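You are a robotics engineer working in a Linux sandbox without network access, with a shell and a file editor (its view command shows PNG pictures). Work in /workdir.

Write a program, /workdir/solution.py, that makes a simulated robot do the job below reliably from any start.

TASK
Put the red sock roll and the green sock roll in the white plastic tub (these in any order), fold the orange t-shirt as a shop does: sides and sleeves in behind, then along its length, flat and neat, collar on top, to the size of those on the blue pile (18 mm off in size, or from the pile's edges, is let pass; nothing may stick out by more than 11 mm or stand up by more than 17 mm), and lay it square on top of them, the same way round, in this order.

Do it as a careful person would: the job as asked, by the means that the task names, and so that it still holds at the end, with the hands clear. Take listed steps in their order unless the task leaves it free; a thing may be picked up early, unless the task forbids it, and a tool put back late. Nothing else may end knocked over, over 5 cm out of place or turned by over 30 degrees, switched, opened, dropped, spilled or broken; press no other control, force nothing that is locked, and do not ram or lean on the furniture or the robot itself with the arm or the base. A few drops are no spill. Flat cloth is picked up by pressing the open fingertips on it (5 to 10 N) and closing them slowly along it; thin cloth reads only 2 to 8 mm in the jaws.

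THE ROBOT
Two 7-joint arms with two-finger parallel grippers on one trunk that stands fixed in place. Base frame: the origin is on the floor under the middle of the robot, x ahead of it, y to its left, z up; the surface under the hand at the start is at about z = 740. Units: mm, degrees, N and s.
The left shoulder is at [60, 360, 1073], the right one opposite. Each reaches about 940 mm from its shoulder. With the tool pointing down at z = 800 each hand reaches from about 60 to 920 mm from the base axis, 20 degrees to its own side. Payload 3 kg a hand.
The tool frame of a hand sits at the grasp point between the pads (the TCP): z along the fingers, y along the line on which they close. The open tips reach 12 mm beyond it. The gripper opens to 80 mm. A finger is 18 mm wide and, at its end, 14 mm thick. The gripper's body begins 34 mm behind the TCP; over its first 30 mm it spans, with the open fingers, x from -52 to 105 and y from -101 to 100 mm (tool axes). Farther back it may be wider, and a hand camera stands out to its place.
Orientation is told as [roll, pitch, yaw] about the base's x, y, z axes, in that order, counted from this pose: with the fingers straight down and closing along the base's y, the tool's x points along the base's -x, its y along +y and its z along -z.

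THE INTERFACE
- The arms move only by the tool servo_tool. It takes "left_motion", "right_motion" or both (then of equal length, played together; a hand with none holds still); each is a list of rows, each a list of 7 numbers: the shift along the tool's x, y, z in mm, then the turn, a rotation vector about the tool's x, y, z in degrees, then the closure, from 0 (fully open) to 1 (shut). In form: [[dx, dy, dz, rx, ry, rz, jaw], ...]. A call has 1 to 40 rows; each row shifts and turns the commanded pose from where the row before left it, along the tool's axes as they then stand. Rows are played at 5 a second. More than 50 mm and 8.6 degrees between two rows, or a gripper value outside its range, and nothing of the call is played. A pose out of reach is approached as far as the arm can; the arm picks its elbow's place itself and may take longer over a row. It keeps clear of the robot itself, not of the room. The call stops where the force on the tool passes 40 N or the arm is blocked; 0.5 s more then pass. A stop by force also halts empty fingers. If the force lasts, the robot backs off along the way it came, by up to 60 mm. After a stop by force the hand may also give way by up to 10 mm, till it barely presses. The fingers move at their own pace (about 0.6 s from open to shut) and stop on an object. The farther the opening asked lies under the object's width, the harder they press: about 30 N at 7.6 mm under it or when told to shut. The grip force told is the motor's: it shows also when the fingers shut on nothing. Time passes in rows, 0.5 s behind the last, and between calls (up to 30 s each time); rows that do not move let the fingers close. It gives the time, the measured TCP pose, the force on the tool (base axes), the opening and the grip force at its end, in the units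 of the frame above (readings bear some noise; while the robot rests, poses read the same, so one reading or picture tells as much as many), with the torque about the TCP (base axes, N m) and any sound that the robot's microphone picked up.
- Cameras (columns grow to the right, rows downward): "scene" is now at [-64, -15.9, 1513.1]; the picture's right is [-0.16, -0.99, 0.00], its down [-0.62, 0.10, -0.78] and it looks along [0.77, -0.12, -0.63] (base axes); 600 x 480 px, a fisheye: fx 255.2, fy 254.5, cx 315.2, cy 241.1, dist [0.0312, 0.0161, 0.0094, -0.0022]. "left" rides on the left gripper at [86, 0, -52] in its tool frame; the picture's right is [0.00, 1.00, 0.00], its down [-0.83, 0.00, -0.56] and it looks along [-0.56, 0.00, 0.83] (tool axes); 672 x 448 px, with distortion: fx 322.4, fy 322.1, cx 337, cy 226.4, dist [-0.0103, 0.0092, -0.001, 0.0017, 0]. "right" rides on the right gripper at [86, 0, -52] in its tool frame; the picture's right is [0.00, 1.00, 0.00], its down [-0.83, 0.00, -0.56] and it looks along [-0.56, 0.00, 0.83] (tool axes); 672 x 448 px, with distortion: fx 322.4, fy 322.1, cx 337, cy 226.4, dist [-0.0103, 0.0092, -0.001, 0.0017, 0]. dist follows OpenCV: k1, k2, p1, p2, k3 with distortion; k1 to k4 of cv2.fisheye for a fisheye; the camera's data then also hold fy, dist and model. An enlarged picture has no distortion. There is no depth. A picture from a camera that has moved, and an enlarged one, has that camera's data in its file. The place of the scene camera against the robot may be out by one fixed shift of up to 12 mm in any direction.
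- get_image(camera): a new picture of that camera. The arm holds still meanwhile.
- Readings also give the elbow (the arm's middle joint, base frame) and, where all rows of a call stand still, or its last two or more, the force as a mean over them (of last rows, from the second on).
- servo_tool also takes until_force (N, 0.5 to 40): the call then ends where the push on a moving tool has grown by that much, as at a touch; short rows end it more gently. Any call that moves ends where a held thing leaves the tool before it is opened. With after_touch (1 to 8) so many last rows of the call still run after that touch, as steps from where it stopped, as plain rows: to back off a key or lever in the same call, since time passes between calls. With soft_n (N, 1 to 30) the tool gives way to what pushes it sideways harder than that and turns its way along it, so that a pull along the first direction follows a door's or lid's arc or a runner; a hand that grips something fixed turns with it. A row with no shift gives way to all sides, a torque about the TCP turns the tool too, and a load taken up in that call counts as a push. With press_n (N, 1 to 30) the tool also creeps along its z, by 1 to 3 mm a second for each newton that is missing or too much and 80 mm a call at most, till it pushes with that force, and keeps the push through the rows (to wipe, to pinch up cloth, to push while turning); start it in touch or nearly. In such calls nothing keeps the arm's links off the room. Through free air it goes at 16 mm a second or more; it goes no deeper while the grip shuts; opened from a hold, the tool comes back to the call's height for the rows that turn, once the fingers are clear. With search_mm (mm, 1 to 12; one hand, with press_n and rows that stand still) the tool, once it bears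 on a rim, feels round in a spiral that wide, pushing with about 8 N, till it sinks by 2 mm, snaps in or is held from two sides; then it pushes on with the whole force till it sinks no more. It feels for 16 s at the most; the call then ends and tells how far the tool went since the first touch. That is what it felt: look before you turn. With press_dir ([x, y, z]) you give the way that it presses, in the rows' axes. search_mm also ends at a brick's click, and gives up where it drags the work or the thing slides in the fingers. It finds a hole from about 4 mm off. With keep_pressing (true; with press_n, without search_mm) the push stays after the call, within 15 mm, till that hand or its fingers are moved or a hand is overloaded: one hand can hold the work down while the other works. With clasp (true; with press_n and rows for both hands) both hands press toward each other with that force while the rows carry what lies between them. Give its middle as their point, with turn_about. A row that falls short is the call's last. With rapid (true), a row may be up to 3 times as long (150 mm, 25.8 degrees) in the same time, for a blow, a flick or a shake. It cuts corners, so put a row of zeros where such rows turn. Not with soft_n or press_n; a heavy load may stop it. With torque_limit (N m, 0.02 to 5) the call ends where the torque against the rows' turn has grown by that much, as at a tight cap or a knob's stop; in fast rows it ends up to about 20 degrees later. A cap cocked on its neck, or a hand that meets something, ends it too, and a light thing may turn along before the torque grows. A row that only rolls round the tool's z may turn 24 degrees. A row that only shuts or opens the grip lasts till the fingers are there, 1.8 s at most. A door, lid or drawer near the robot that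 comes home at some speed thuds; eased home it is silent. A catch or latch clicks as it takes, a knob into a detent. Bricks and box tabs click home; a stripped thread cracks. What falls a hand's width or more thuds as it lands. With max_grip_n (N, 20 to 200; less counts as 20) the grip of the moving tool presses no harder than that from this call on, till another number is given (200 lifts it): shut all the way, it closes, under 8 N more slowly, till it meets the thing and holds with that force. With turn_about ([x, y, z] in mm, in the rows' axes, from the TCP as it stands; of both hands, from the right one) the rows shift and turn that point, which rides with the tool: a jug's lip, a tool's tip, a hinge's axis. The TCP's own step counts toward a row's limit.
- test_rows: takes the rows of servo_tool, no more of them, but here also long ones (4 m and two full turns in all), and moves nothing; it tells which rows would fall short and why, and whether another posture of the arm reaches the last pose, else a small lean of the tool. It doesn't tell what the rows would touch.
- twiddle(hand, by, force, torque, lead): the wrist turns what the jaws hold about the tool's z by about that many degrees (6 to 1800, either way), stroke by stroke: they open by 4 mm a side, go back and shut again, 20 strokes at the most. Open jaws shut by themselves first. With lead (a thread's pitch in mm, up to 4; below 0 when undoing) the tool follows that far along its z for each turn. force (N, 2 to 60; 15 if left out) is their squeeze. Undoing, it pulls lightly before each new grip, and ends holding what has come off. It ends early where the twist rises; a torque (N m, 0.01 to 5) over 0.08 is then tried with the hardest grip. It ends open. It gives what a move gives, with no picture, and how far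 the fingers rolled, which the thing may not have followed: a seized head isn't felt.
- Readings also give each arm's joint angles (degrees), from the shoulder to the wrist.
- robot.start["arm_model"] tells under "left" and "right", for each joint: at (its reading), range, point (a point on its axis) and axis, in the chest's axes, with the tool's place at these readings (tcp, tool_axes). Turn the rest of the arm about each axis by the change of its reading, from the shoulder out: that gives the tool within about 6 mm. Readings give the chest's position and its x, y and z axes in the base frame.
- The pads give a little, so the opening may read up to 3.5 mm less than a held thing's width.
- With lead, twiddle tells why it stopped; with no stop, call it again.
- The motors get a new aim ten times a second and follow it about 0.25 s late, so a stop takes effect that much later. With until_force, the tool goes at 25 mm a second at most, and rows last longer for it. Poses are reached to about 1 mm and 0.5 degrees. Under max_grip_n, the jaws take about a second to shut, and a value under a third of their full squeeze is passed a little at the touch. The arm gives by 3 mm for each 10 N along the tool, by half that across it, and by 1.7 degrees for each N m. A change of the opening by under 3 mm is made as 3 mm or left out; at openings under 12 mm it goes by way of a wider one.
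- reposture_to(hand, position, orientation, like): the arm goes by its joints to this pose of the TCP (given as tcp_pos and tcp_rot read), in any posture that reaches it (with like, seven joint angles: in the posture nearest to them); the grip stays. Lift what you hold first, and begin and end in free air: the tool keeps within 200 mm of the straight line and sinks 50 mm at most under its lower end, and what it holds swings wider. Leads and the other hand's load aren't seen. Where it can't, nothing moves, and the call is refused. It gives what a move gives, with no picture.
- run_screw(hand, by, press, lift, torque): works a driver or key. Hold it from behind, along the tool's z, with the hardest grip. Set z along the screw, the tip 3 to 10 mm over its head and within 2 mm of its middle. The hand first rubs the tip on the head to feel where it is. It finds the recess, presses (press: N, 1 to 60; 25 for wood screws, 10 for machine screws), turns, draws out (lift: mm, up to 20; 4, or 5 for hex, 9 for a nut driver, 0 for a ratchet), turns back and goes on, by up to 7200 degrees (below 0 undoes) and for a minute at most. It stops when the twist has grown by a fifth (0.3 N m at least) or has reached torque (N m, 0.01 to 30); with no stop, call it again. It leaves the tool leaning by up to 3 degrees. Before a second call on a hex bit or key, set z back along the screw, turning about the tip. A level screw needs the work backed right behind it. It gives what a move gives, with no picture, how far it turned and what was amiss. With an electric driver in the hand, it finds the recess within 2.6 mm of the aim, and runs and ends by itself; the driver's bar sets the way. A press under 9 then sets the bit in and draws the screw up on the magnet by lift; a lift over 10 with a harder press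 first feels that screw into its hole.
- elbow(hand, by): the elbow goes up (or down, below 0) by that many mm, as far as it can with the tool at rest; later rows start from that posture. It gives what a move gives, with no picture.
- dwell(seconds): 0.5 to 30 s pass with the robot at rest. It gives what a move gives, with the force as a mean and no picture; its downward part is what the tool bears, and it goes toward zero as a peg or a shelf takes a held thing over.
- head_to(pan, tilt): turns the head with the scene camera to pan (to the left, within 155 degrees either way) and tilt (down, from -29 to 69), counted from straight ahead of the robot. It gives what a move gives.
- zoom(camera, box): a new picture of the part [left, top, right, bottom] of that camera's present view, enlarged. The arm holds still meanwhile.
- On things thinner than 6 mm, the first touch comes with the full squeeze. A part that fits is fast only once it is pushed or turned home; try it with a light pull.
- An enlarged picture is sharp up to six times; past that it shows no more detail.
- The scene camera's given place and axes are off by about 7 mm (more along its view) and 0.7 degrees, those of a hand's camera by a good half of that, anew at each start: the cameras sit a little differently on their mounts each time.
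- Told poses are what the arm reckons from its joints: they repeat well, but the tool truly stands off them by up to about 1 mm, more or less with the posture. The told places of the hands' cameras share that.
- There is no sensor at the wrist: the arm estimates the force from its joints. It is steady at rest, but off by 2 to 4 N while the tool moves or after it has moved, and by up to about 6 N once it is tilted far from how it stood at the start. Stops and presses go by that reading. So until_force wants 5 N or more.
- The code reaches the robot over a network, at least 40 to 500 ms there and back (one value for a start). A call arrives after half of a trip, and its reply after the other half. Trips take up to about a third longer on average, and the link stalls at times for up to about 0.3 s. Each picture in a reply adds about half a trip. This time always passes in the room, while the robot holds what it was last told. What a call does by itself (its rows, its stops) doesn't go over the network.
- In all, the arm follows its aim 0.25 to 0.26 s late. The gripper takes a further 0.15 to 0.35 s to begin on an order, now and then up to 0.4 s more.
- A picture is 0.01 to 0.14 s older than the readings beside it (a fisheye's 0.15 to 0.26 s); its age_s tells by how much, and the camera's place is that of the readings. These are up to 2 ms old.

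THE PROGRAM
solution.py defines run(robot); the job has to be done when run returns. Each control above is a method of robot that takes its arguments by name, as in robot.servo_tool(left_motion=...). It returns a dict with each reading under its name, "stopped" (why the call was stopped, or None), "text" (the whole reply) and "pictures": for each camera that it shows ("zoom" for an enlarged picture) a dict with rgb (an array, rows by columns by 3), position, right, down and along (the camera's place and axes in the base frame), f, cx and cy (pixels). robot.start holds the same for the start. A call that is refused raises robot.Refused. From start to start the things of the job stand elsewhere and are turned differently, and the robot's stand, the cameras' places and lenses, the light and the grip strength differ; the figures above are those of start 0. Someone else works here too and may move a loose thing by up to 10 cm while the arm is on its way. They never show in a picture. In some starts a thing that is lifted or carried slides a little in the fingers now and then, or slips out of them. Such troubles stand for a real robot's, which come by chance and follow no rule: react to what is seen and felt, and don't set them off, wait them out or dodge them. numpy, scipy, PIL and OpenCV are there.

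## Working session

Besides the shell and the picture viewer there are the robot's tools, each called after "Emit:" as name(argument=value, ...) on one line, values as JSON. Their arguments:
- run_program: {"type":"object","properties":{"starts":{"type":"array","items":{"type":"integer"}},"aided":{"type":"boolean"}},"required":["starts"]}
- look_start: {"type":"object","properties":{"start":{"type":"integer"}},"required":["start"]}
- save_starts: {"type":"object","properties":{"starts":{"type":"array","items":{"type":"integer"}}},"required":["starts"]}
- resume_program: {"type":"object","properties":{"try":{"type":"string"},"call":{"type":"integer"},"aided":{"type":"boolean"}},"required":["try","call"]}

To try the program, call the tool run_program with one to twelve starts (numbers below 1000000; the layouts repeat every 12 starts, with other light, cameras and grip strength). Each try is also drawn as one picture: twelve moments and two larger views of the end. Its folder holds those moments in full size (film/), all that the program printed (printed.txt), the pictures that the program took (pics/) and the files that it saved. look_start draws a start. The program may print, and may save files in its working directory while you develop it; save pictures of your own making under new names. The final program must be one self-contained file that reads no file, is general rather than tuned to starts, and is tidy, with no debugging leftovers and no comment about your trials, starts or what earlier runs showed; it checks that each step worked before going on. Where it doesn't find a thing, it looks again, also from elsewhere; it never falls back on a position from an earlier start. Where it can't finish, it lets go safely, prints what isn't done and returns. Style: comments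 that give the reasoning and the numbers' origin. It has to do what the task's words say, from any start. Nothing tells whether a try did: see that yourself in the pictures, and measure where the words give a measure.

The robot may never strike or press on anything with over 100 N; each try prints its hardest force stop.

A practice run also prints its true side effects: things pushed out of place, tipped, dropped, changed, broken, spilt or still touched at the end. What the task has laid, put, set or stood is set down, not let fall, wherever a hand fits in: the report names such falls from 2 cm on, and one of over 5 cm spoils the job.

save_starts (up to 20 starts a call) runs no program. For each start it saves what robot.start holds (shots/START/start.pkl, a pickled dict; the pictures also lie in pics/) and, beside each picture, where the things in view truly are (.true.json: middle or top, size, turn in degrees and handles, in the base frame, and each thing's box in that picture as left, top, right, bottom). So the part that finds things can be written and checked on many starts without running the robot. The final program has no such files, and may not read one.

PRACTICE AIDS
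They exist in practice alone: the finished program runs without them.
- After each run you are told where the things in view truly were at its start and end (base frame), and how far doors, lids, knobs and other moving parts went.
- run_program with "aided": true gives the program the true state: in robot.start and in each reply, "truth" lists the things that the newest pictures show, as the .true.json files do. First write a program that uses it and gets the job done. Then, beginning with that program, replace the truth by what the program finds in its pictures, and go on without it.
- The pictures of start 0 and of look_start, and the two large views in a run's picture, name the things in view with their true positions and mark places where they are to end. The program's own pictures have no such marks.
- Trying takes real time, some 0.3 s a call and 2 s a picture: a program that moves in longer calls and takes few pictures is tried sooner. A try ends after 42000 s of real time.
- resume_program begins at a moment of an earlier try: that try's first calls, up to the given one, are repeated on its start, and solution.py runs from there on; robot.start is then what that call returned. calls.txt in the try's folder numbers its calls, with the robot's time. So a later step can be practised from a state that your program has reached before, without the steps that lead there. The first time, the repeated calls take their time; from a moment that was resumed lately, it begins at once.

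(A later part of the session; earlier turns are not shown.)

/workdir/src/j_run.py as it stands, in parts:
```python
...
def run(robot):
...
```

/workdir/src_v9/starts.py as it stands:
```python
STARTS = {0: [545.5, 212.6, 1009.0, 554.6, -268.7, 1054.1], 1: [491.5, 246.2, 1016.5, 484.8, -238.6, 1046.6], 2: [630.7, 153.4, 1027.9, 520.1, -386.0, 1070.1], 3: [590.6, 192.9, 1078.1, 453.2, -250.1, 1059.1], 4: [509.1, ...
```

Emit:
run_program(starts=[0,1,2,3,4,5,6,7,8,9,10,11], aided=true)

```text
start 0: the program ran to its end; ended at 141 s after 77 calls; force stops 0; side effects: none; picture: runs/021_start0/film.png
truly, at the start (base frame, mm): red sock roll middle [627.0, -194.0, 762.0], turned -79.0 degrees; tub top [941.0, -318.0, 744.0], turned -84.0 degrees; green sock roll middle [760.0, -197.0, 762.0], turned -99.0 degrees; orange t-shirt middle [735.0, 362.0, 769.0], its own corners (two of the hem, then the upper outer ends) [[723.0, 277.0, 746.0], [768.0, 355.0, 758.0], [633.0, 356.0, 745.0], [806.0, 336.0, 745.0]], the middle of its top edge [659.0, 440.0, 747.0], 19% lying open; folded blue t-shirt middle [698.0, -389.0, 771.0], turned -75.0 degrees; grey laundry basket middle [733.0, 370.0, 770.0], turned -99.0 degrees; folded blue t-shirt middle [705.0, -393.0, 750.0], turned -77.0 degrees
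truly, at the end (base frame, mm): red sock roll middle [627.0, -194.0, 762.0], turned -79.0 degrees; tub top [941.0, -318.0, 744.0], turned -84.0 degrees; green sock roll middle [760.0, -197.0, 762.0], turned -99.0 degrees; orange t-shirt middle [735.0, 362.0, 769.0], its own corners (two of the hem, then the upper outer ends) [[723.0, 277.0, 746.0], [768.0, 355.0, 758.0], [633.0, 356.0, 745.0], [806.0, 336.0, 745.0]], the middle of its top edge [659.0, 440.0, 747.0], 19% lying open; folded blue t-shirt middle [698.0, -389.0, 771.0], turned -75.0 degrees; folded blue t-shirt middle [705.0, -393.0, 750.0], turned -77.0 degrees; grey laundry basket middle [733.0, 370.0, 770.0], turned -99.0 degrees

start 1: the program ran to its end; ended at 163 s after 88 calls; force stops 0; side effects: none; picture: runs/021_start1/film.png
truly, at the start (base frame, mm): red sock roll middle [669.0, -173.0, 762.0], turned -75.0 degrees; tub top [917.0, -275.0, 744.0], turned -90.0 degrees; green sock roll middle [767.0, -191.0, 762.0], turned -98.0 degrees; orange t-shirt middle [742.0, 318.0, 769.0], its own corners (two of the hem, then the upper outer ends) [[737.0, 233.0, 746.0], [774.0, 314.0, 758.0], [641.0, 304.0, 745.0], [814.0, 297.0, 745.0]], the middle of its top edge [660.0, 390.0, 747.0], 19% lying open; folded blue t-shirt middle [685.0, -374.0, 771.0], turned -83.0 degrees; grey laundry basket middle [739.0, 326.0, 770.0], turned -94.0 degrees; folded blue t-shirt middle [692.0, -378.0, 750.0], turned -86.0 degrees
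truly, at the end (base frame, mm): red sock roll middle [667.0, -175.0, 762.0], turned -75.0 degrees; tub top [917.0, -275.0, 744.0], turned -90.0 degrees; green sock roll middle [767.0, -191.0, 762.0], turned -98.0 degrees; orange t-shirt middle [742.0, 318.0, 769.0], its own corners (two of the hem, then the upper outer ends) [[737.0, 233.0, 746.0], [774.0, 314.0, 758.0], [641.0, 304.0, 745.0], [814.0, 297.0, 745.0]], the middle of its top edge [660.0, 390.0, 747.0], 19% lying open; folded blue t-shirt middle [682.0, -416.0, 771.0], turned -80.0 degrees; folded blue t-shirt middle [690.0, -417.0, 750.0], turned -83.0 degrees; grey laundry basket middle [739.0, 326.0, 770.0], turned -94.0 degrees

start 2: the program ran to its end; ended at 158 s after 81 calls; force stops 0; side effects: none; picture: runs/021_start2/film.png
truly, at the start (base frame, mm): red sock roll middle [624.0, -332.0, 762.0], turned -104.0 degrees; tub top [936.0, -455.0, 744.0], turned -86.0 degrees; green sock roll middle [750.0, -349.0, 762.0], turned -94.0 degrees; orange t-shirt middle [712.0, 191.0, 769.0], its own corners (two of the hem, then the upper outer ends) [[716.0, 105.0, 746.0], [744.0, 190.0, 758.0], [613.0, 165.0, 745.0], [785.0, 178.0, 745.0]], the middle of its top edge [622.0, 253.0, 747.0], 19% lying open; grey laundry basket middle [708.0, 198.0, 770.0], turned -88.0 degrees; folded blue t-shirt middle [683.0, -526.0, 771.0], turned -97.0 degrees; folded blue t-shirt middle [689.0, -532.0, 750.0], turned -100.0 degrees
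truly, at the end (base frame, mm): red sock roll middle [624.0, -332.0, 762.0], turned -104.0 degrees; tub top [936.0, -455.0, 744.0], turned -86.0 degrees; green sock roll middle [750.0, -349.0, 762.0], turned -94.0 degrees; orange t-shirt middle [712.0, 191.0, 769.0], its own corners (two of the hem, then the upper outer ends) [[716.0, 105.0, 746.0], [744.0, 190.0, 758.0], [613.0, 165.0, 745.0], [785.0, 178.0, 745.0]], the middle of its top edge [622.0, 253.0, 747.0], 19% lying open; folded blue t-shirt middle [683.0, -526.0, 771.0], turned -97.0 degrees; folded blue t-shirt middle [689.0, -532.0, 750.0], turned -100.0 degrees

start 3: the program ran to its end; ended at 137 s after 82 calls; force stops 0; side effects: none; picture: runs/021_start3/film.png
truly, at the start (base frame, mm): red sock roll middle [621.0, -221.0, 762.0], turned -62.0 degrees; tub top [927.0, -335.0, 744.0], turned -83.0 degrees; green sock roll middle [744.0, -229.0, 762.0], turned -93.0 degrees; orange t-shirt middle [711.0, 285.0, 769.0], its own corners (two of the hem, then the upper outer ends) [[713.0, 199.0, 746.0], [744.0, 283.0, 758.0], [612.0, 262.0, 745.0], [785.0, 270.0, 745.0]], the middle of its top edge [624.0, 350.0, 747.0], 19% lying open; grey laundry basket middle [708.0, 292.0, 770.0], turned -90.0 degrees; folded blue t-shirt middle [693.0, -427.0, 771.0], turned -89.0 degrees; folded blue t-shirt middle [699.0, -432.0, 750.0], turned -92.0 degrees
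truly, at the end (base frame, mm): red sock roll middle [668.0, -272.0, 762.0], turned -58.0 degrees; tub top [927.0, -335.0, 744.0], turned -83.0 degrees; green sock roll middle [744.0, -229.0, 762.0], turned -93.0 degrees; orange t-shirt middle [711.0, 285.0, 769.0], its own corners (two of the hem, then the upper outer ends) [[713.0, 199.0, 746.0], [744.0, 283.0, 758.0], [612.0, 262.0, 745.0], [785.0, 270.0, 745.0]], the middle of its top edge [624.0, 350.0, 747.0], 19% lying open; folded blue t-shirt middle [693.0, -427.0, 771.0], turned -89.0 degrees; folded blue t-shirt middle [699.0, -432.0, 750.0], turned -92.0 degrees; grey laundry basket middle [708.0, 292.0, 770.0], turned -90.0 degrees

start 4: the program ran to its end; ended at 160 s after 94 calls; force stops 0; side effects: none; picture: runs/021_start4/film.png
truly, at the start (base frame, mm): red sock roll middle [613.0, -292.0, 762.0], turned -109.0 degrees; tub top [947.0, -403.0, 744.0], turned -96.0 degrees; green sock roll middle [747.0, -297.0, 762.0], turned -94.0 degrees; orange t-shirt middle [723.0, 261.0, 769.0], its own corners (two of the hem, then the upper outer ends) [[707.0, 177.0, 746.0], [755.0, 253.0, 758.0], [621.0, 259.0, 745.0], [792.0, 232.0, 745.0]], the middle of its top edge [650.0, 342.0, 747.0], 19% lying open; folded blue t-shirt middle [678.0, -482.0, 771.0], turned -95.0 degrees; folded blue t-shirt middle [684.0, -488.0, 750.0], turned -98.0 degrees; grey laundry basket middle [721.0, 269.0, 770.0], turned -101.0 degrees
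truly, at the end (base frame, mm): red sock roll middle [613.0, -292.0, 762.0], turned -109.0 degrees; tub top [947.0, -403.0, 744.0], turned -96.0 degrees; green sock roll middle [747.0, -297.0, 762.0], turned -94.0 degrees; orange t-shirt middle [723.0, 261.0, 769.0], its own corners (two of the hem, then the upper outer ends) [[707.0, 177.0, 746.0], [755.0, 253.0, 758.0], [621.0, 259.0, 745.0], [792.0, 232.0, 745.0]], the middle of its top edge [650.0, 342.0, 747.0], 19% lying open; folded blue t-shirt middle [678.0, -482.0, 771.0], turned -95.0 degrees; folded blue t-shirt middle [684.0, -488.0, 750.0], turned -98.0 degrees

start 5: the program ran to its end; ended at 143 s after 85 calls; force stops 0; side effects: none; picture: runs/021_start5/film.png
truly, at the start (base frame, mm): red sock roll middle [625.0, -230.0, 762.0], turned -109.0 degrees; tub top [920.0, -368.0, 744.0], turned -102.0 degrees; green sock roll middle [771.0, -240.0, 762.0], turned -78.0 degrees; orange t-shirt middle [737.0, 255.0, 769.0], its own corners (two of the hem, then the upper outer ends) [[726.0, 170.0, 746.0], [769.0, 248.0, 758.0], [635.0, 247.0, 745.0], [807.0, 229.0, 745.0]], the middle of its top edge [660.0, 332.0, 747.0], 19% lying open; grey laundry basket middle [734.0, 263.0, 770.0], turned -98.0 degrees; folded blue t-shirt middle [683.0, -414.0, 771.0], turned -87.0 degrees; folded blue t-shirt middle [690.0, -419.0, 750.0], turned -90.0 degrees
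truly, at the end (base frame, mm): red sock roll middle [625.0, -230.0, 762.0], turned -109.0 degrees; tub top [920.0, -368.0, 744.0], turned -102.0 degrees; green sock roll middle [771.0, -240.0, 762.0], turned -78.0 degrees; orange t-shirt middle [737.0, 255.0, 769.0], its own corners (two of the hem, then the upper outer ends) [[726.0, 170.0, 746.0], [769.0, 248.0, 758.0], [635.0, 247.0, 745.0], [807.0, 229.0, 745.0]], the middle of its top edge [660.0, 332.0, 747.0], 19% lying open; folded blue t-shirt middle [683.0, -414.0, 771.0], turned -87.0 degrees; folded blue t-shirt middle [690.0, -419.0, 750.0], turned -90.0 degrees

start 6: the program ran to its end; ended at 166 s after 79 calls; force stops 1, the hardest at 40 N; side effects: wa pile was pushed out of place; picture: runs/021_start6/film.png
truly, at the start (base frame, mm): red sock roll middle [637.0, -39.0, 762.0], turned -91.0 degrees; tub top [935.0, -177.0, 744.0], turned -83.0 degrees; green sock roll middle [760.0, -32.0, 762.0], turned -113.0 degrees; orange t-shirt middle [716.0, 459.0, 769.0], its own corners (two of the hem, then the upper outer ends) [[712.0, 373.0, 746.0], [749.0, 455.0, 758.0], [615.0, 442.0, 745.0], [788.0, 439.0, 745.0]], the middle of its top edge [633.0, 529.0, 747.0], 19% lying open; folded blue t-shirt middle [699.0, -215.0, 771.0], turned -89.0 degrees; folded blue t-shirt middle [705.0, -220.0, 750.0], turned -91.0 degrees; grey laundry basket middle [713.0, 466.0, 770.0], turned -93.0 degrees
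truly, at the end (base frame, mm): red sock roll middle [637.0, -39.0, 762.0], turned -91.0 degrees; tub top [935.0, -177.0, 744.0], turned -83.0 degrees; green sock roll middle [763.0, -15.0, 762.0], turned -114.0 degrees; orange t-shirt middle [716.0, 459.0, 769.0], its own corners (two of the hem, then the upper outer ends) [[712.0, 373.0, 746.0], [749.0, 455.0, 758.0], [615.0, 442.0, 745.0], [788.0, 439.0, 745.0]], the middle of its top edge [633.0, 529.0, 747.0], 19% lying open; folded blue t-shirt middle [689.0, -420.0, 771.0], turned -89.0 degrees; grey laundry basket middle [713.0, 466.0, 770.0], turned -93.0 degrees; folded blue t-shirt middle [696.0, -421.0, 750.0], turned -91.0 degrees

start 7: the program ran to its end; ended at 160 s after 92 calls; force stops 0; side effects: none; picture: runs/021_start7/film.png
truly, at the start (base frame, mm): red sock roll middle [656.0, -175.0, 762.0], turned -72.0 degrees; tub top [940.0, -283.0, 744.0], turned -90.0 degrees; green sock roll middle [746.0, -181.0, 762.0], turned -96.0 degrees; orange t-shirt middle [736.0, 309.0, 769.0], its own corners (two of the hem, then the upper outer ends) [[728.0, 224.0, 746.0], [769.0, 304.0, 758.0], [635.0, 298.0, 745.0], [808.0, 286.0, 745.0]], the middle of its top edge [657.0, 384.0, 747.0], 19% lying open; grey laundry basket middle [734.0, 317.0, 770.0], turned -96.0 degrees; folded blue t-shirt middle [698.0, -394.0, 771.0], turned -82.0 degrees; folded blue t-shirt middle [705.0, -399.0, 750.0], turned -85.0 degrees
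truly, at the end (base frame, mm): red sock roll middle [656.0, -175.0, 762.0], turned -72.0 degrees; tub top [940.0, -283.0, 744.0], turned -90.0 degrees; green sock roll middle [742.0, -195.0, 762.0], turned -96.0 degrees; orange t-shirt middle [736.0, 309.0, 769.0], its own corners (two of the hem, then the upper outer ends) [[728.0, 224.0, 746.0], [769.0, 304.0, 758.0], [635.0, 298.0, 745.0], [808.0, 286.0, 745.0]], the middle of its top edge [657.0, 384.0, 747.0], 19% lying open; folded blue t-shirt middle [698.0, -394.0, 771.0], turned -82.0 degrees; folded blue t-shirt middle [705.0, -399.0, 750.0], turned -85.0 degrees; grey laundry basket middle [734.0, 317.0, 770.0], turned -96.0 degrees

start 8: the program ran to its end; ended at 145 s after 70 calls; force stops 7, the hardest at 54 N; side effects: none; picture: runs/021_start8/film.png
truly, at the start (base frame, mm): red sock roll middle [635.0, -121.0, 762.0], turned -111.0 degrees; tub top [943.0, -264.0, 744.0], turned -96.0 degrees; green sock roll middle [737.0, -150.0, 762.0], turned -106.0 degrees; orange t-shirt middle [738.0, 391.0, 769.0], its own corners (two of the hem, then the upper outer ends) [[744.0, 305.0, 746.0], [771.0, 391.0, 758.0], [640.0, 363.0, 745.0], [813.0, 379.0, 745.0]], the middle of its top edge [648.0, 452.0, 747.0], 19% lying open; folded blue t-shirt middle [699.0, -315.0, 771.0], turned -89.0 degrees; folded blue t-shirt middle [705.0, -320.0, 750.0], turned -91.0 degrees; grey laundry basket middle [735.0, 398.0, 770.0], turned -87.0 degrees
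truly, at the end (base frame, mm): red sock roll middle [635.0, -121.0, 762.0], turned -111.0 degrees; tub top [943.0, -264.0, 744.0], turned -96.0 degrees; green sock roll middle [746.0, -165.0, 763.0], turned -105.0 degrees; orange t-shirt middle [738.0, 391.0, 769.0], its own corners (two of the hem, then the upper outer ends) [[744.0, 305.0, 746.0], [771.0, 391.0, 758.0], [640.0, 363.0, 745.0], [813.0, 379.0, 745.0]], the middle of its top edge [648.0, 452.0, 747.0], 19% lying open; grey laundry basket middle [735.0, 398.0, 770.0], turned -87.0 degrees; folded blue t-shirt middle [699.0, -315.0, 771.0], turned -89.0 degrees; folded blue t-shirt middle [705.0, -320.0, 750.0], turned -91.0 degrees

start 9: the program ran to its end; ended at 146 s after 75 calls; force stops 0; side effects: none; picture: runs/021_start9/film.png
truly, at the start (base frame, mm): red sock roll middle [640.0, -228.0, 762.0], turned -105.0 degrees; tub top [937.0, -328.0, 744.0], turned -93.0 degrees; green sock roll middle [754.0, -268.0, 762.0], turned -98.0 degrees; orange t-shirt middle [724.0, 301.0, 769.0], its own corners (two of the hem, then the upper outer ends) [[732.0, 216.0, 746.0], [756.0, 302.0, 758.0], [626.0, 271.0, 745.0], [798.0, 292.0, 745.0]], the middle of its top edge [631.0, 360.0, 747.0], 19% lying open; grey laundry basket middle [720.0, 309.0, 770.0], turned -85.0 degrees; folded blue t-shirt middle [698.0, -431.0, 771.0], turned -88.0 degrees; folded blue t-shirt middle [705.0, -437.0, 750.0], turned -90.0 degrees
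truly, at the end (base frame, mm): red sock roll middle [640.0, -228.0, 762.0], turned -105.0 degrees; tub top [937.0, -328.0, 744.0], turned -93.0 degrees; green sock roll middle [754.0, -268.0, 762.0], turned -98.0 degrees; orange t-shirt middle [724.0, 301.0, 769.0], its own corners (two of the hem, then the upper outer ends) [[732.0, 216.0, 746.0], [756.0, 302.0, 758.0], [626.0, 271.0, 745.0], [798.0, 292.0, 745.0]], the middle of its top edge [631.0, 360.0, 747.0], 19% lying open; folded blue t-shirt middle [698.0, -431.0, 771.0], turned -88.0 degrees; folded blue t-shirt middle [705.0, -437.0, 750.0], turned -90.0 degrees; grey laundry basket middle [720.0, 309.0, 770.0], turned -85.0 degrees

start 10: the program ran to its end; ended at 173 s after 89 calls; force stops 0; side effects: wa pile was pushed out of place; picture: runs/021_start10/film.png
truly, at the start (base frame, mm): red sock roll middle [655.0, -141.0, 762.0], turned -112.0 degrees; tub top [909.0, -249.0, 744.0], turned -92.0 degrees; green sock roll middle [777.0, -132.0, 762.0], turned -106.0 degrees; orange t-shirt middle [724.0, 407.0, 769.0], its own corners (two of the hem, then the upper outer ends) [[737.0, 322.0, 746.0], [756.0, 410.0, 758.0], [628.0, 370.0, 745.0], [799.0, 402.0, 745.0]], the middle of its top edge [628.0, 458.0, 747.0], 19% lying open; grey laundry basket middle [719.0, 414.0, 770.0], turned -81.0 degrees
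truly, at the end (base frame, mm): red sock roll middle [655.0, -144.0, 762.0], turned -112.0 degrees; tub top [909.0, -249.0, 744.0], turned -92.0 degrees; green sock roll middle [951.0, -72.0, 762.0], turned -97.0 degrees; orange t-shirt middle [724.0, 407.0, 769.0], its own corners (two of the hem, then the upper outer ends) [[737.0, 322.0, 746.0], [756.0, 410.0, 758.0], [628.0, 370.0, 745.0], [799.0, 402.0, 745.0]], the middle of its top edge [628.0, 458.0, 747.0], 19% lying open; folded blue t-shirt middle [681.0, -418.0, 771.0], turned -89.0 degrees; folded blue t-shirt middle [687.0, -421.0, 750.0], turned -91.0 degrees; grey laundry basket middle [719.0, 414.0, 770.0], turned -81.0 degrees

start 11: the program ran to its end; ended at 172 s after 84 calls; force stops 0; side effects: none; picture: runs/021_start11/film.png
truly, at the start (base frame, mm): red sock roll middle [615.0, -332.0, 762.0], turned -116.0 degrees; tub top [941.0, -440.0, 744.0], turned -83.0 degrees; green sock roll middle [757.0, -322.0, 762.0], turned -107.0 degrees; orange t-shirt middle [723.0, 219.0, 769.0], its own corners (two of the hem, then the upper outer ends) [[718.0, 133.0, 746.0], [755.0, 215.0, 758.0], [622.0, 203.0, 745.0], [795.0, 199.0, 745.0]], the middle of its top edge [640.0, 290.0, 747.0], 19% lying open; grey laundry basket middle [720.0, 227.0, 770.0], turned -94.0 degrees; folded blue t-shirt middle [681.0, -510.0, 771.0], turned -89.0 degrees; folded blue t-shirt middle [688.0, -515.0, 750.0], turned -91.0 degrees
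truly, at the end (base frame, mm): red sock roll middle [615.0, -332.0, 762.0], turned -116.0 degrees; tub top [941.0, -440.0, 744.0], turned -83.0 degrees; green sock roll middle [757.0, -322.0, 762.0], turned -107.0 degrees; orange t-shirt middle [723.0, 219.0, 769.0], its own corners (two of the hem, then the upper outer ends) [[718.0, 133.0, 746.0], [755.0, 215.0, 758.0], [622.0, 203.0, 745.0], [795.0, 199.0, 745.0]], the middle of its top edge [640.0, 290.0, 747.0], 19% lying open; folded blue t-shirt middle [681.0, -510.0, 771.0], turned -89.0 degrees; folded blue t-shirt middle [688.0, -515.0, 750.0], turned -91.0 degrees
```

```bash
cd /workdir; for s in 0 1 2 3 4 5 6 7 8 9 10 11; do grep -hE "^(P|Q|let go|Trace)" runs/021_start$s/log.txt | sed "s/^/s$s /" | cut -c1-230; done | sort -k2,2 -k3,3n -k4,4n -k5,5n -s
```

```text
s6 P -30 -6 24 touch after 9 False [   5.   90.   66.   53.  -89.   53. -148.] [ 42.  36. -20. 124. -74.  -1. 108.]
s6 P -30 -6 24 TROUBLE a move with the shirt was cut short: out of reach
s7 P -30 -6 29 touch after 14 False [  17.   79.   34.   51.  -53.   40. -154.] [ 64.  42. -32. 135.  -8. -14.  56.]
s7 P -30 -6 29 TROUBLE a move with the shirt was cut short: out of reach
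s8 P -30 -6 34 TROUBLE a move was cut short: stopped in row 9 (left hand): the force on the tool passed its limit at 54 N (the readings are from after the stop); the commanded pose is now the measured one
s9 P -30 8 24 touch after 14 False [  10.   86.   52.   50.  -74.   47. -150.] [ 44.  37. -18. 133. -20. -12.  44.]
s10 P -30 8 29 touch after 19 False [  18.   78.   29.   52.  -48.   39. -156.] [ 46.  38. -14. 136.   6. -20.  22.]
s11 P -30 8 34 touch after 24 False [  24.   75.   18.   52.  -34.   35. -160.] [ 38.  40.  -2. 135.  22. -29.   6.]
s11 P -30 8 34 TROUBLE a move with the shirt was cut short: out of reach
s0 P -30 18 24 touch after 14 False [  14.   81.   40.   51.  -60.   42. -152.] [ 34.  36.  -8. 134. -16. -14.  26.]
s1 P -30 18 29 touch after 24 False [  19.   77.   28.   52.  -46.   38. -156.] [ 40.  38. -14. 135. -16. -22.  28.]
s2 P -30 18 34 touch after 24 False [  26.   74.   13.   54.  -26.   33. -163.] [ 41.  40. -14. 136.  -8. -30.  24.]
s2 P -30 18 34 TROUBLE a move with the shirt was cut short: out of reach
s9 P -20 -6 24 TROUBLE a move was cut short: out of reach
s10 P -20 -6 29 touch after 9 False [   9.   88.   59.   50.  -85.   52. -137.] [ 64.  42. -33. 134.  -7. -13.  57.]
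s10 P -20 -6 29 TROUBLE a move with the shirt was cut short: out of reach
s11 P -20 -6 34 touch after 24 False [  13.   83.   44.   50.  -70.   46. -138.] [ 63.  43. -24. 134.  26. -20.  28.]
s0 P -20 8 24 touch after 9 False [   8.   86.   58.   53.  -85.   52. -136.] [ 44.  36. -16. 134. -11. -13.  36.]
s1 P -20 8 29 touch after 14 False [  18.   77.   31.   53.  -55.   41. -141.] [ 46.  38. -14. 136.   6. -20.  22.]
s3 P -20 8 29 touch after 19 False [  12.   84.   47.   50.  -72.   47. -139.] [ 46.  38. -14. 136.   6. -20.  23.]
s4 P -20 8 29 touch after 14 False [  18.   78.   32.   52.  -56.   42. -141.] [ 45.  38. -13. 136.   8. -20.  20.]
s5 P -20 8 29 touch after 14 False [  17.   78.   34.   52.  -59.   42. -140.] [ 45.  38. -14. 136.   6. -20.  22.]
s6 P -20 8 29 touch after 14 False [  14.   80.   40.   52.  -65.   44. -139.] [ 47.  38. -17. 135.   0. -20.  28.]
s7 P -20 8 29 touch after 19 False [  13.   82.   44.   51.  -69.   46. -139.] [ 46.  38. -15. 136.   5. -20.  24.]
s8 P -20 8 29 TROUBLE a move was cut short: stopped in row 10 (left hand): the force on the tool passed its limit at 40 N (the readings are from after the stop); the commanded pose is now the measured one
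s9 P -20 8 29 touch after 14 False [  16.   79.   36.   52.  -61.   43. -139.] [ 45.  38. -12. 135.   8. -20.  20.]
s10 P -20 8 29 touch after 14 False [  16.   80.   37.   51.  -62.   43. -140.] [ 44.  38. -11. 135.  10. -20.  18.]
s11 P -20 8 29 touch after 14 False [  17.   78.   32.   52.  -56.   41. -141.] [ 47.  38. -16. 136.   3. -20.  25.]
s2 P -20 8 34 touch after 29 False [  17.   78.   33.   52.  -57.   42. -141.] [ 41.  40.  -5. 135.  21. -29.   8.]
s2 P -20 8 34 TROUBLE a move with the shirt was cut short: out of reach
s3 P -20 18 24 touch after 14 False [  10.   85.   52.   50.  -79.   50. -137.] [ 34.  36.  -9. 134. -16. -14.  26.]
s4 P -20 18 29 touch after 19 False [  16.   79.   36.   52.  -62.   43. -139.] [ 40.  38. -14. 135. -14. -22.  27.]
s5 P -20 18 34 touch after 24 False [  23.   74.   19.   54.  -41.   37. -144.] [ 46.  41. -19. 136. -12. -30.  28.]
s5 P -20 18 34 TROUBLE a move with the shirt was cut short: out of reach
s0 P -8 -6 24 TROUBLE a move was cut short: out of reach
s1 P -8 -6 29 TROUBLE a move was cut short: out of reach
s2 P -8 -6 34 touch after 9 False [   8.   88.   61.   52.  -93.   57. -121.] [ 62.  43. -22. 133.  30. -20.  24.]
s3 P -8 8 24 TROUBLE a move was cut short: out of reach
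s4 P -8 8 29 touch after 9 False [  10.   86.   56.   52.  -88.   55. -122.] [ 44.  38. -12. 136.   7. -20.  21.]
s5 P -8 8 34 touch after 19 False [  12.   83.   50.   52.  -81.   52. -122.] [ 37.  40.  -1. 135.  24. -29.   4.]
s5 P -8 8 34 TROUBLE a move with the shirt was cut short: out of reach
s6 P -8 18 24 TROUBLE a move was cut short: out of reach
s7 P -8 18 29 touch after 14 False [  12.   83.   50.   52.  -81.   52. -122.] [ 40.  38. -13. 136. -14. -23.  27.]
s8 P -8 18 34 TROUBLE a move was cut short: stopped in row 10 (left hand): the force on the tool passed its limit at 40 N (the readings are from after the stop); the commanded pose is now the measured one
s9 Q -30 8 24 touch after 14 False [  15.   86.   53.   44.  -70.   41. -152.] [ -0.  30.  14. 142. -15. -18.  18.]
s10 Q -30 8 29 touch after 19 False [  21.   79.   34.   47.  -48.   34. -155.] [  1.  32.  15. 143.  -8. -26.  12.]
s0 Q -30 18 24 touch after 34 False [  18.   82.   42.   45.  -57.   37. -153.] [-12.  33.  25. 139. -14. -16.   3.]
s1 Q -30 18 29 touch after 39 False [  23.   78.   30.   47.  -42.   33. -157.] [ -4.  35.  13. 137. -33. -23.  20.]
s11 Q -20 -6 34 touch after 9 False [  16.   84.   50.   45.  -66.   40. -142.] [ 30.  32.  -8. 146.   1. -32.  29.]
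s0 Q -20 8 24 touch after 14 False [  13.   88.   61.   45.  -78.   45. -140.] [ -1.  30.  17. 142.  -8. -18.  12.]
s1 Q -20 8 29 touch after 24 False [  21.   79.   35.   46.  -48.   36. -146.] [  3.  32.  13. 142.  -8. -26.  13.]
s3 Q -20 8 29 touch after 24 False [  16.   85.   51.   45.  -67.   40. -142.] [  5.  32.  11. 142. -10. -25.  16.]
s4 Q -20 8 29 touch after 19 False [  20.   80.   35.   47.  -49.   34. -145.] [  4.  32.  12. 143. -10. -26.  14.]
s5 Q -20 8 29 touch after 24 False [  20.   80.   37.   46.  -51.   36. -145.] [  4.  32.  11. 142. -11. -25.  15.]
s6 Q -20 8 29 touch after 19 False [  17.   82.   44.   46.  -60.   37. -143.] [  7.  32.   7. 142. -16. -26.  20.]
s7 Q -20 8 29 touch after 24 False [  17.   83.   45.   45.  -62.   38. -142.] [  4.  32.  12. 142.  -9. -26.  14.]
s9 Q -20 8 29 touch after 24 False [  18.   82.   42.   46.  -57.   37. -143.] [  4.  32.  12. 142.  -9. -25.  13.]
s10 Q -20 8 29 touch after 19 False [  19.   81.   40.   45.  -55.   36. -144.] [ -0.  32.  17. 143.  -5. -26.   9.]
s11 Q -20 8 29 touch after 19 False [  20.   80.   37.   46.  -52.   36. -145.] [  6.  31.   9. 142. -14. -25.  18.]
s3 Q -20 18 24 touch after 39 False [  14.   86.   55.   45.  -73.   41. -140.] [-12.  34.  25. 138. -16. -14.   4.]
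s4 Q -20 18 29 touch after 44 False [  18.   82.   42.   46.  -58.   36. -143.] [ -4.  35.  13. 136. -30. -22.  18.]
s2 Q -8 -6 34 touch after 9 False [  13.   91.   66.   43.  -83.   47. -129.] [ 27.  32.  -5. 145.   4. -32.  26.]
s4 Q -8 8 29 touch after 29 False [  13.   88.   61.   44.  -77.   45. -128.] [  2.  32.  13. 141. -11. -24.  14.]
s7 Q -8 18 29 touch after 49 False [  15.   86.   55.   44.  -72.   43. -129.] [ -4.  36.  13. 135. -33. -22.  21.]
```

```bash
cd /workdir && sed -i 's/^FAR_RIDGE, NEAR_RIDGE, NEAR_TILT = .*/FAR_RIDGE, NEAR_RIDGE, NEAR_TILT = -22.0, 15.0, 29.0/' src/i_fold.py
python3 fake.py src/x16.py 8 2>&1 | grep -E "!!|Error|TROUBLE|^t=|again"; ./build.sh src/starts.py src/x16.py
```

```text
t=489
```

Emit:
run_program(starts=[0,1,2,3,4,5,6,7,8,9,10,11], aided=true)

```text
start 0: the program ran to its end; ended at 615 s after 269 calls; force stops 1, the hardest at 40 N; side effects: none; picture: runs/022_start0/film.png
truly, at the start (base frame, mm): red sock roll middle [627.0, -194.0, 762.0], turned -79.0 degrees; tub top [941.0, -318.0, 744.0], turned -84.0 degrees; green sock roll middle [760.0, -197.0, 762.0], turned -99.0 degrees; orange t-shirt middle [735.0, 362.0, 769.0], its own corners (two of the hem, then the upper outer ends) [[723.0, 277.0, 746.0], [768.0, 355.0, 758.0], [633.0, 356.0, 745.0], [806.0, 336.0, 745.0]], the middle of its top edge [659.0, 440.0, 747.0], 19% lying open; folded blue t-shirt middle [698.0, -389.0, 771.0], turned -75.0 degrees; grey laundry basket middle [733.0, 370.0, 770.0], turned -99.0 degrees; folded blue t-shirt middle [705.0, -393.0, 750.0], turned -77.0 degrees
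truly, at the end (base frame, mm): red sock roll middle [936.0, -358.0, 766.0], turned 8.0 degrees; tub top [941.0, -318.0, 744.0], turned -84.0 degrees; green sock roll middle [927.0, -277.0, 766.0], turned 7.0 degrees; orange t-shirt middle [674.0, -367.0, 783.0], its own corners (two of the hem, then the upper outer ends) [[763.0, -253.0, 793.0], [815.0, -334.0, 792.0], [684.0, -355.0, 798.0], [664.0, -275.0, 764.0]], the middle of its top edge [777.0, -358.0, 791.0], 34% lying open; folded blue t-shirt middle [701.0, -382.0, 771.0], turned -75.0 degrees; folded blue t-shirt middle [702.0, -381.0, 750.0], turned -77.0 degrees; white plastic tub middle [941.0, -318.0, 762.0], turned -84.0 degrees; grey laundry basket middle [739.0, 371.0, 770.0], turned -99.0 degrees

start 1: the program ran to its end; ended at 477 s after 172 calls; force stops 0; side effects: wa tee is still touched; picture: runs/022_start1/film.png
truly, at the start (base frame, mm): red sock roll middle [669.0, -173.0, 762.0], turned -75.0 degrees; tub top [917.0, -275.0, 744.0], turned -90.0 degrees; green sock roll middle [767.0, -191.0, 762.0], turned -98.0 degrees; orange t-shirt middle [742.0, 318.0, 769.0], its own corners (two of the hem, then the upper outer ends) [[737.0, 233.0, 746.0], [774.0, 314.0, 758.0], [641.0, 304.0, 745.0], [814.0, 297.0, 745.0]], the middle of its top edge [660.0, 390.0, 747.0], 19% lying open; folded blue t-shirt middle [685.0, -374.0, 771.0], turned -83.0 degrees; grey laundry basket middle [739.0, 326.0, 770.0], turned -94.0 degrees; folded blue t-shirt middle [692.0, -378.0, 750.0], turned -86.0 degrees
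truly, at the end (base frame, mm): red sock roll middle [905.0, -236.0, 766.0], turned 0.0 degrees; tub top [916.0, -275.0, 744.0], turned -90.0 degrees; green sock roll middle [905.0, -307.0, 766.0], turned 0.0 degrees; orange t-shirt middle [798.0, 31.0, 753.0], its own corners (two of the hem, then the upper outer ends) [[858.0, 298.0, 825.0], [638.0, 183.0, 745.0], [691.0, -163.0, 750.0], [700.0, 0.0, 741.0]], the middle of its top edge [814.0, -181.0, 752.0], 46% lying open; white plastic tub middle [916.0, -275.0, 762.0], turned -90.0 degrees; grey laundry basket middle [1059.0, 328.0, 770.0], turned -90.0 degrees; folded blue t-shirt middle [686.0, -416.0, 771.0], turned -82.0 degrees; folded blue t-shirt middle [693.0, -418.0, 750.0], turned -84.0 degrees

start 2: the program ran to its end; ended at 459 s after 167 calls; force stops 0; side effects: wa tee is still touched; picture: runs/022_start2/film.png
truly, at the start (base frame, mm): red sock roll middle [624.0, -332.0, 762.0], turned -104.0 degrees; tub top [936.0, -455.0, 744.0], turned -86.0 degrees; green sock roll middle [750.0, -349.0, 762.0], turned -94.0 degrees; orange t-shirt middle [712.0, 191.0, 769.0], its own corners (two of the hem, then the upper outer ends) [[716.0, 105.0, 746.0], [744.0, 190.0, 758.0], [613.0, 165.0, 745.0], [785.0, 178.0, 745.0]], the middle of its top edge [622.0, 253.0, 747.0], 19% lying open; grey laundry basket middle [708.0, 198.0, 770.0], turned -88.0 degrees; folded blue t-shirt middle [683.0, -526.0, 771.0], turned -97.0 degrees; folded blue t-shirt middle [689.0, -532.0, 750.0], turned -100.0 degrees
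truly, at the end (base frame, mm): red sock roll middle [930.0, -492.0, 766.0], turned 5.0 degrees; tub top [935.0, -453.0, 744.0], turned -86.0 degrees; green sock roll middle [923.0, -416.0, 766.0], turned 5.0 degrees; orange t-shirt middle [620.0, 96.0, 1017.0], its own corners (two of the hem, then the upper outer ends) [[618.0, 357.0, 896.0], [614.0, 348.0, 1103.0], [590.0, -30.0, 999.0], [647.0, -14.0, 780.0]], the middle of its top edge [622.0, -118.0, 1042.0], 13% lying open

start 3: the program ran to its end; ended at 581 s after 276 calls; force stops 4, the hardest at 40 N; side effects: wa pile was pushed out of place; picture: runs/022_start3/film.png
truly, at the start (base frame, mm): red sock roll middle [621.0, -221.0, 762.0], turned -62.0 degrees; tub top [927.0, -335.0, 744.0], turned -83.0 degrees; green sock roll middle [744.0, -229.0, 762.0], turned -93.0 degrees; orange t-shirt middle [711.0, 285.0, 769.0], its own corners (two of the hem, then the upper outer ends) [[713.0, 199.0, 746.0], [744.0, 283.0, 758.0], [612.0, 262.0, 745.0], [785.0, 270.0, 745.0]], the middle of its top edge [624.0, 350.0, 747.0], 19% lying open; grey laundry basket middle [708.0, 292.0, 770.0], turned -90.0 degrees; folded blue t-shirt middle [693.0, -427.0, 771.0], turned -89.0 degrees; folded blue t-shirt middle [699.0, -432.0, 750.0], turned -92.0 degrees
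truly, at the end (base frame, mm): red sock roll middle [922.0, -374.0, 766.0], turned 6.0 degrees; green sock roll middle [910.0, -301.0, 766.0], turned 7.0 degrees; orange t-shirt middle [741.0, -443.0, 795.0], its own corners (two of the hem, then the upper outer ends) [[626.0, -338.0, 790.0], [728.0, -323.0, 788.0], [729.0, -398.0, 787.0], [706.0, -513.0, 791.0]], the middle of its top edge [689.0, -348.0, 790.0], 28% lying open; folded blue t-shirt middle [725.0, -443.0, 771.0], turned 6.0 degrees; folded blue t-shirt middle [718.0, -438.0, 750.0], turned 4.0 degrees; grey laundry basket middle [712.0, 291.0, 770.0], turned -89.0 degrees

start 4: the program ran to its end; ended at 601 s after 269 calls; force stops 0; side effects: none; picture: runs/022_start4/film.png
truly, at the start (base frame, mm): red sock roll middle [613.0, -292.0, 762.0], turned -109.0 degrees; tub top [947.0, -403.0, 744.0], turned -96.0 degrees; green sock roll middle [747.0, -297.0, 762.0], turned -94.0 degrees; orange t-shirt middle [723.0, 261.0, 769.0], its own corners (two of the hem, then the upper outer ends) [[707.0, 177.0, 746.0], [755.0, 253.0, 758.0], [621.0, 259.0, 745.0], [792.0, 232.0, 745.0]], the middle of its top edge [650.0, 342.0, 747.0], 19% lying open; folded blue t-shirt middle [678.0, -482.0, 771.0], turned -95.0 degrees; folded blue t-shirt middle [684.0, -488.0, 750.0], turned -98.0 degrees; grey laundry basket middle [721.0, 269.0, 770.0], turned -101.0 degrees
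truly, at the end (base frame, mm): red sock roll middle [945.0, -368.0, 766.0], turned -7.0 degrees; tub top [947.0, -404.0, 744.0], turned -96.0 degrees; green sock roll middle [932.0, -438.0, 766.0], turned -6.0 degrees; orange t-shirt middle [753.0, -484.0, 798.0], its own corners (two of the hem, then the upper outer ends) [[826.0, -472.0, 758.0], [810.0, -539.0, 778.0], [779.0, -569.0, 798.0], [718.0, -399.0, 793.0]], the middle of its top edge [823.0, -489.0, 761.0], 19% lying open; folded blue t-shirt middle [682.0, -482.0, 771.0], turned -92.0 degrees; folded blue t-shirt middle [685.0, -482.0, 750.0], turned -94.0 degrees

start 5: the program ran to its end; ended at 438 s after 165 calls; force stops 0; side effects: wa tee is still touched; picture: runs/022_start5/film.png
truly, at the start (base frame, mm): red sock roll middle [625.0, -230.0, 762.0], turned -109.0 degrees; tub top [920.0, -368.0, 744.0], turned -102.0 degrees; green sock roll middle [771.0, -240.0, 762.0], turned -78.0 degrees; orange t-shirt middle [737.0, 255.0, 769.0], its own corners (two of the hem, then the upper outer ends) [[726.0, 170.0, 746.0], [769.0, 248.0, 758.0], [635.0, 247.0, 745.0], [807.0, 229.0, 745.0]], the middle of its top edge [660.0, 332.0, 747.0], 19% lying open; grey laundry basket middle [734.0, 263.0, 770.0], turned -98.0 degrees; folded blue t-shirt middle [683.0, -414.0, 771.0], turned -87.0 degrees; folded blue t-shirt middle [690.0, -419.0, 750.0], turned -90.0 degrees
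truly, at the end (base frame, mm): red sock roll middle [922.0, -332.0, 766.0], turned -12.0 degrees; tub top [919.0, -370.0, 744.0], turned -102.0 degrees; green sock roll middle [904.0, -402.0, 766.0], turned -12.0 degrees; orange t-shirt middle [790.0, 29.0, 751.0], its own corners (two of the hem, then the upper outer ends) [[859.0, 297.0, 815.0], [630.0, 174.0, 742.0], [735.0, -195.0, 741.0], [632.0, 47.0, 745.0]], the middle of its top edge [806.0, -161.0, 760.0], 53% lying open; grey laundry basket middle [1059.0, 250.0, 770.0], turned -91.0 degrees; white plastic tub middle [919.0, -370.0, 762.0], turned -102.0 degrees; folded blue t-shirt middle [683.0, -414.0, 771.0], turned -87.0 degrees; folded blue t-shirt middle [690.0, -419.0, 750.0], turned -90.0 degrees

start 6: the program ran to its end; ended at 500 s after 194 calls; force stops 2, the hardest at 40 N; side effects: wa pile was pushed out of place; wa tee is still touched; picture: runs/022_start6/film.png
truly, at the start (base frame, mm): red sock roll middle [637.0, -39.0, 762.0], turned -91.0 degrees; tub top [935.0, -177.0, 744.0], turned -83.0 degrees; green sock roll middle [760.0, -32.0, 762.0], turned -113.0 degrees; orange t-shirt middle [716.0, 459.0, 769.0], its own corners (two of the hem, then the upper outer ends) [[712.0, 373.0, 746.0], [749.0, 455.0, 758.0], [615.0, 442.0, 745.0], [788.0, 439.0, 745.0]], the middle of its top edge [633.0, 529.0, 747.0], 19% lying open; folded blue t-shirt middle [699.0, -215.0, 771.0], turned -89.0 degrees; folded blue t-shirt middle [705.0, -220.0, 750.0], turned -91.0 degrees; grey laundry basket middle [713.0, 466.0, 770.0], turned -93.0 degrees
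truly, at the end (base frame, mm): red sock roll middle [922.0, -139.0, 766.0], turned 8.0 degrees; tub top [935.0, -177.0, 744.0], turned -83.0 degrees; green sock roll middle [938.0, -210.0, 766.0], turned 8.0 degrees; orange t-shirt middle [748.0, 59.0, 750.0], its own corners (two of the hem, then the upper outer ends) [[648.0, 113.0, 747.0], [847.0, 310.0, 801.0], [547.0, 194.0, 743.0], [822.0, -195.0, 756.0]], the middle of its top edge [631.0, -81.0, 742.0], 58% lying open; white plastic tub middle [935.0, -177.0, 762.0], turned -83.0 degrees; grey laundry basket middle [747.0, 465.0, 770.0], turned -93.0 degrees; folded blue t-shirt middle [699.0, -419.0, 771.0], turned -87.0 degrees; folded blue t-shirt middle [705.0, -420.0, 750.0], turned -89.0 degrees

start 7: the program ran to its end; ended at 479 s after 195 calls; force stops 1, the hardest at 40 N; side effects: none; picture: runs/022_start7/film.png
truly, at the start (base frame, mm): red sock roll middle [656.0, -175.0, 762.0], turned -72.0 degrees; tub top [940.0, -283.0, 744.0], turned -90.0 degrees; green sock roll middle [746.0, -181.0, 762.0], turned -96.0 degrees; orange t-shirt middle [736.0, 309.0, 769.0], its own corners (two of the hem, then the upper outer ends) [[728.0, 224.0, 746.0], [769.0, 304.0, 758.0], [635.0, 298.0, 745.0], [808.0, 286.0, 745.0]], the middle of its top edge [657.0, 384.0, 747.0], 19% lying open; grey laundry basket middle [734.0, 317.0, 770.0], turned -96.0 degrees; folded blue t-shirt middle [698.0, -394.0, 771.0], turned -82.0 degrees; folded blue t-shirt middle [705.0, -399.0, 750.0], turned -85.0 degrees
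truly, at the end (base frame, mm): red sock roll middle [930.0, -246.0, 766.0], turned 2.0 degrees; tub top [940.0, -284.0, 744.0], turned -90.0 degrees; green sock roll middle [929.0, -318.0, 766.0], turned 1.0 degrees; orange t-shirt middle [620.0, -310.0, 797.0], its own corners (two of the hem, then the upper outer ends) [[621.0, -278.0, 741.0], [657.0, -318.0, 750.0], [648.0, -289.0, 830.0], [555.0, -265.0, 741.0]], the middle of its top edge [689.0, -305.0, 751.0], 13% lying open; folded blue t-shirt middle [697.0, -417.0, 771.0], turned -79.0 degrees; folded blue t-shirt middle [704.0, -418.0, 750.0], turned -82.0 degrees

start 8: the program ran to its end; ended at 456 s after 189 calls; force stops 1, the hardest at 40 N; side effects: wa pile was pushed out of place; wa tee is still touched; picture: runs/022_start8/film.png
truly, at the start (base frame, mm): red sock roll middle [635.0, -121.0, 762.0], turned -111.0 degrees; tub top [943.0, -264.0, 744.0], turned -96.0 degrees; green sock roll middle [737.0, -150.0, 762.0], turned -106.0 degrees; orange t-shirt middle [738.0, 391.0, 769.0], its own corners (two of the hem, then the upper outer ends) [[744.0, 305.0, 746.0], [771.0, 391.0, 758.0], [640.0, 363.0, 745.0], [813.0, 379.0, 745.0]], the middle of its top edge [648.0, 452.0, 747.0], 19% lying open; folded blue t-shirt middle [699.0, -315.0, 771.0], turned -89.0 degrees; folded blue t-shirt middle [705.0, -320.0, 750.0], turned -91.0 degrees; grey laundry basket middle [735.0, 398.0, 770.0], turned -87.0 degrees
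truly, at the end (base frame, mm): red sock roll middle [938.0, -227.0, 766.0], turned -6.0 degrees; tub top [943.0, -265.0, 744.0], turned -95.0 degrees; green sock roll middle [931.0, -298.0, 766.0], turned -5.0 degrees; orange t-shirt middle [734.0, 64.0, 750.0], its own corners (two of the hem, then the upper outer ends) [[617.0, 111.0, 751.0], [860.0, 301.0, 819.0], [525.0, 194.0, 746.0], [850.0, -201.0, 752.0]], the middle of its top edge [623.0, -77.0, 742.0], 60% lying open; grey laundry basket middle [1059.0, 404.0, 770.0], turned -90.0 degrees

start 9: the program ran to its end; ended at 469 s after 166 calls; force stops 0; side effects: wa tee is still touched; picture: runs/022_start9/film.png
truly, at the start (base frame, mm): red sock roll middle [640.0, -228.0, 762.0], turned -105.0 degrees; tub top [937.0, -328.0, 744.0], turned -93.0 degrees; green sock roll middle [754.0, -268.0, 762.0], turned -98.0 degrees; orange t-shirt middle [724.0, 301.0, 769.0], its own corners (two of the hem, then the upper outer ends) [[732.0, 216.0, 746.0], [756.0, 302.0, 758.0], [626.0, 271.0, 745.0], [798.0, 292.0, 745.0]], the middle of its top edge [631.0, 360.0, 747.0], 19% lying open; grey laundry basket middle [720.0, 309.0, 770.0], turned -85.0 degrees; folded blue t-shirt middle [698.0, -431.0, 771.0], turned -88.0 degrees; folded blue t-shirt middle [705.0, -437.0, 750.0], turned -90.0 degrees
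truly, at the end (base frame, mm): red sock roll middle [929.0, -292.0, 766.0], turned -2.0 degrees; tub top [936.0, -330.0, 744.0], turned -92.0 degrees; green sock roll middle [926.0, -365.0, 766.0], turned -2.0 degrees; orange t-shirt middle [814.0, 55.0, 757.0], its own corners (two of the hem, then the upper outer ends) [[720.0, 209.0, 742.0], [869.0, 297.0, 795.0], [654.0, 66.0, 745.0], [757.0, -153.0, 741.0]], the middle of its top edge [814.0, -133.0, 742.0], 38% lying open; grey laundry basket middle [1060.0, 321.0, 770.0], turned -90.0 degrees; white plastic tub middle [936.0, -330.0, 762.0], turned -92.0 degrees; folded blue t-shirt middle [698.0, -431.0, 771.0], turned -88.0 degrees; folded blue t-shirt middle [705.0, -437.0, 750.0], turned -90.0 degrees

start 10: the program ran to its end; ended at 484 s after 174 calls; force stops 0; side effects: wa pile was pushed out of place; wa tee is still touched; picture: runs/022_start10/film.png
truly, at the start (base frame, mm): red sock roll middle [655.0, -141.0, 762.0], turned -112.0 degrees; tub top [909.0, -249.0, 744.0], turned -92.0 degrees; green sock roll middle [777.0, -132.0, 762.0], turned -106.0 degrees; orange t-shirt middle [724.0, 407.0, 769.0], its own corners (two of the hem, then the upper outer ends) [[737.0, 322.0, 746.0], [756.0, 410.0, 758.0], [628.0, 370.0, 745.0], [799.0, 402.0, 745.0]], the middle of its top edge [628.0, 458.0, 747.0], 19% lying open; grey laundry basket middle [719.0, 414.0, 770.0], turned -81.0 degrees
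truly, at the end (base frame, mm): red sock roll middle [904.0, -210.0, 766.0], turned -3.0 degrees; tub top [908.0, -249.0, 744.0], turned -92.0 degrees; green sock roll middle [900.0, -281.0, 766.0], turned -1.0 degrees; orange t-shirt middle [789.0, 28.0, 753.0], its own corners (two of the hem, then the upper outer ends) [[861.0, 284.0, 791.0], [643.0, 189.0, 745.0], [683.0, -153.0, 749.0], [679.0, 3.0, 744.0]], the middle of its top edge [839.0, -182.0, 807.0], 49% lying open; grey laundry basket middle [1059.0, 427.0, 770.0], turned -90.0 degrees

start 11: the program ran to its end; ended at 609 s after 238 calls; force stops 1, the hardest at 40 N; side effects: wa tee on the floor; picture: runs/022_start11/film.png
truly, at the start (base frame, mm): red sock roll middle [615.0, -332.0, 762.0], turned -116.0 degrees; tub top [941.0, -440.0, 744.0], turned -83.0 degrees; green sock roll middle [757.0, -322.0, 762.0], turned -107.0 degrees; orange t-shirt middle [723.0, 219.0, 769.0], its own corners (two of the hem, then the upper outer ends) [[718.0, 133.0, 746.0], [755.0, 215.0, 758.0], [622.0, 203.0, 745.0], [795.0, 199.0, 745.0]], the middle of its top edge [640.0, 290.0, 747.0], 19% lying open; grey laundry basket middle [720.0, 227.0, 770.0], turned -94.0 degrees; folded blue t-shirt middle [681.0, -510.0, 771.0], turned -89.0 degrees; folded blue t-shirt middle [688.0, -515.0, 750.0], turned -91.0 degrees
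truly, at the end (base frame, mm): red sock roll middle [939.0, -475.0, 766.0], turned 8.0 degrees; green sock roll middle [924.0, -402.0, 766.0], turned 6.0 degrees; orange t-shirt middle [535.0, -130.0, 18.0], its own corners (two of the hem, then the upper outer ends) [[606.0, -288.0, 2.0], [580.0, -162.0, 3.0], [565.0, -157.0, 3.0], [485.0, -249.0, 8.0]], the middle of its top edge [506.0, -219.0, 2.0], 25% lying open; folded blue t-shirt middle [688.0, -506.0, 771.0], turned -84.0 degrees; folded blue t-shirt middle [691.0, -508.0, 750.0], turned -84.0 degrees
```

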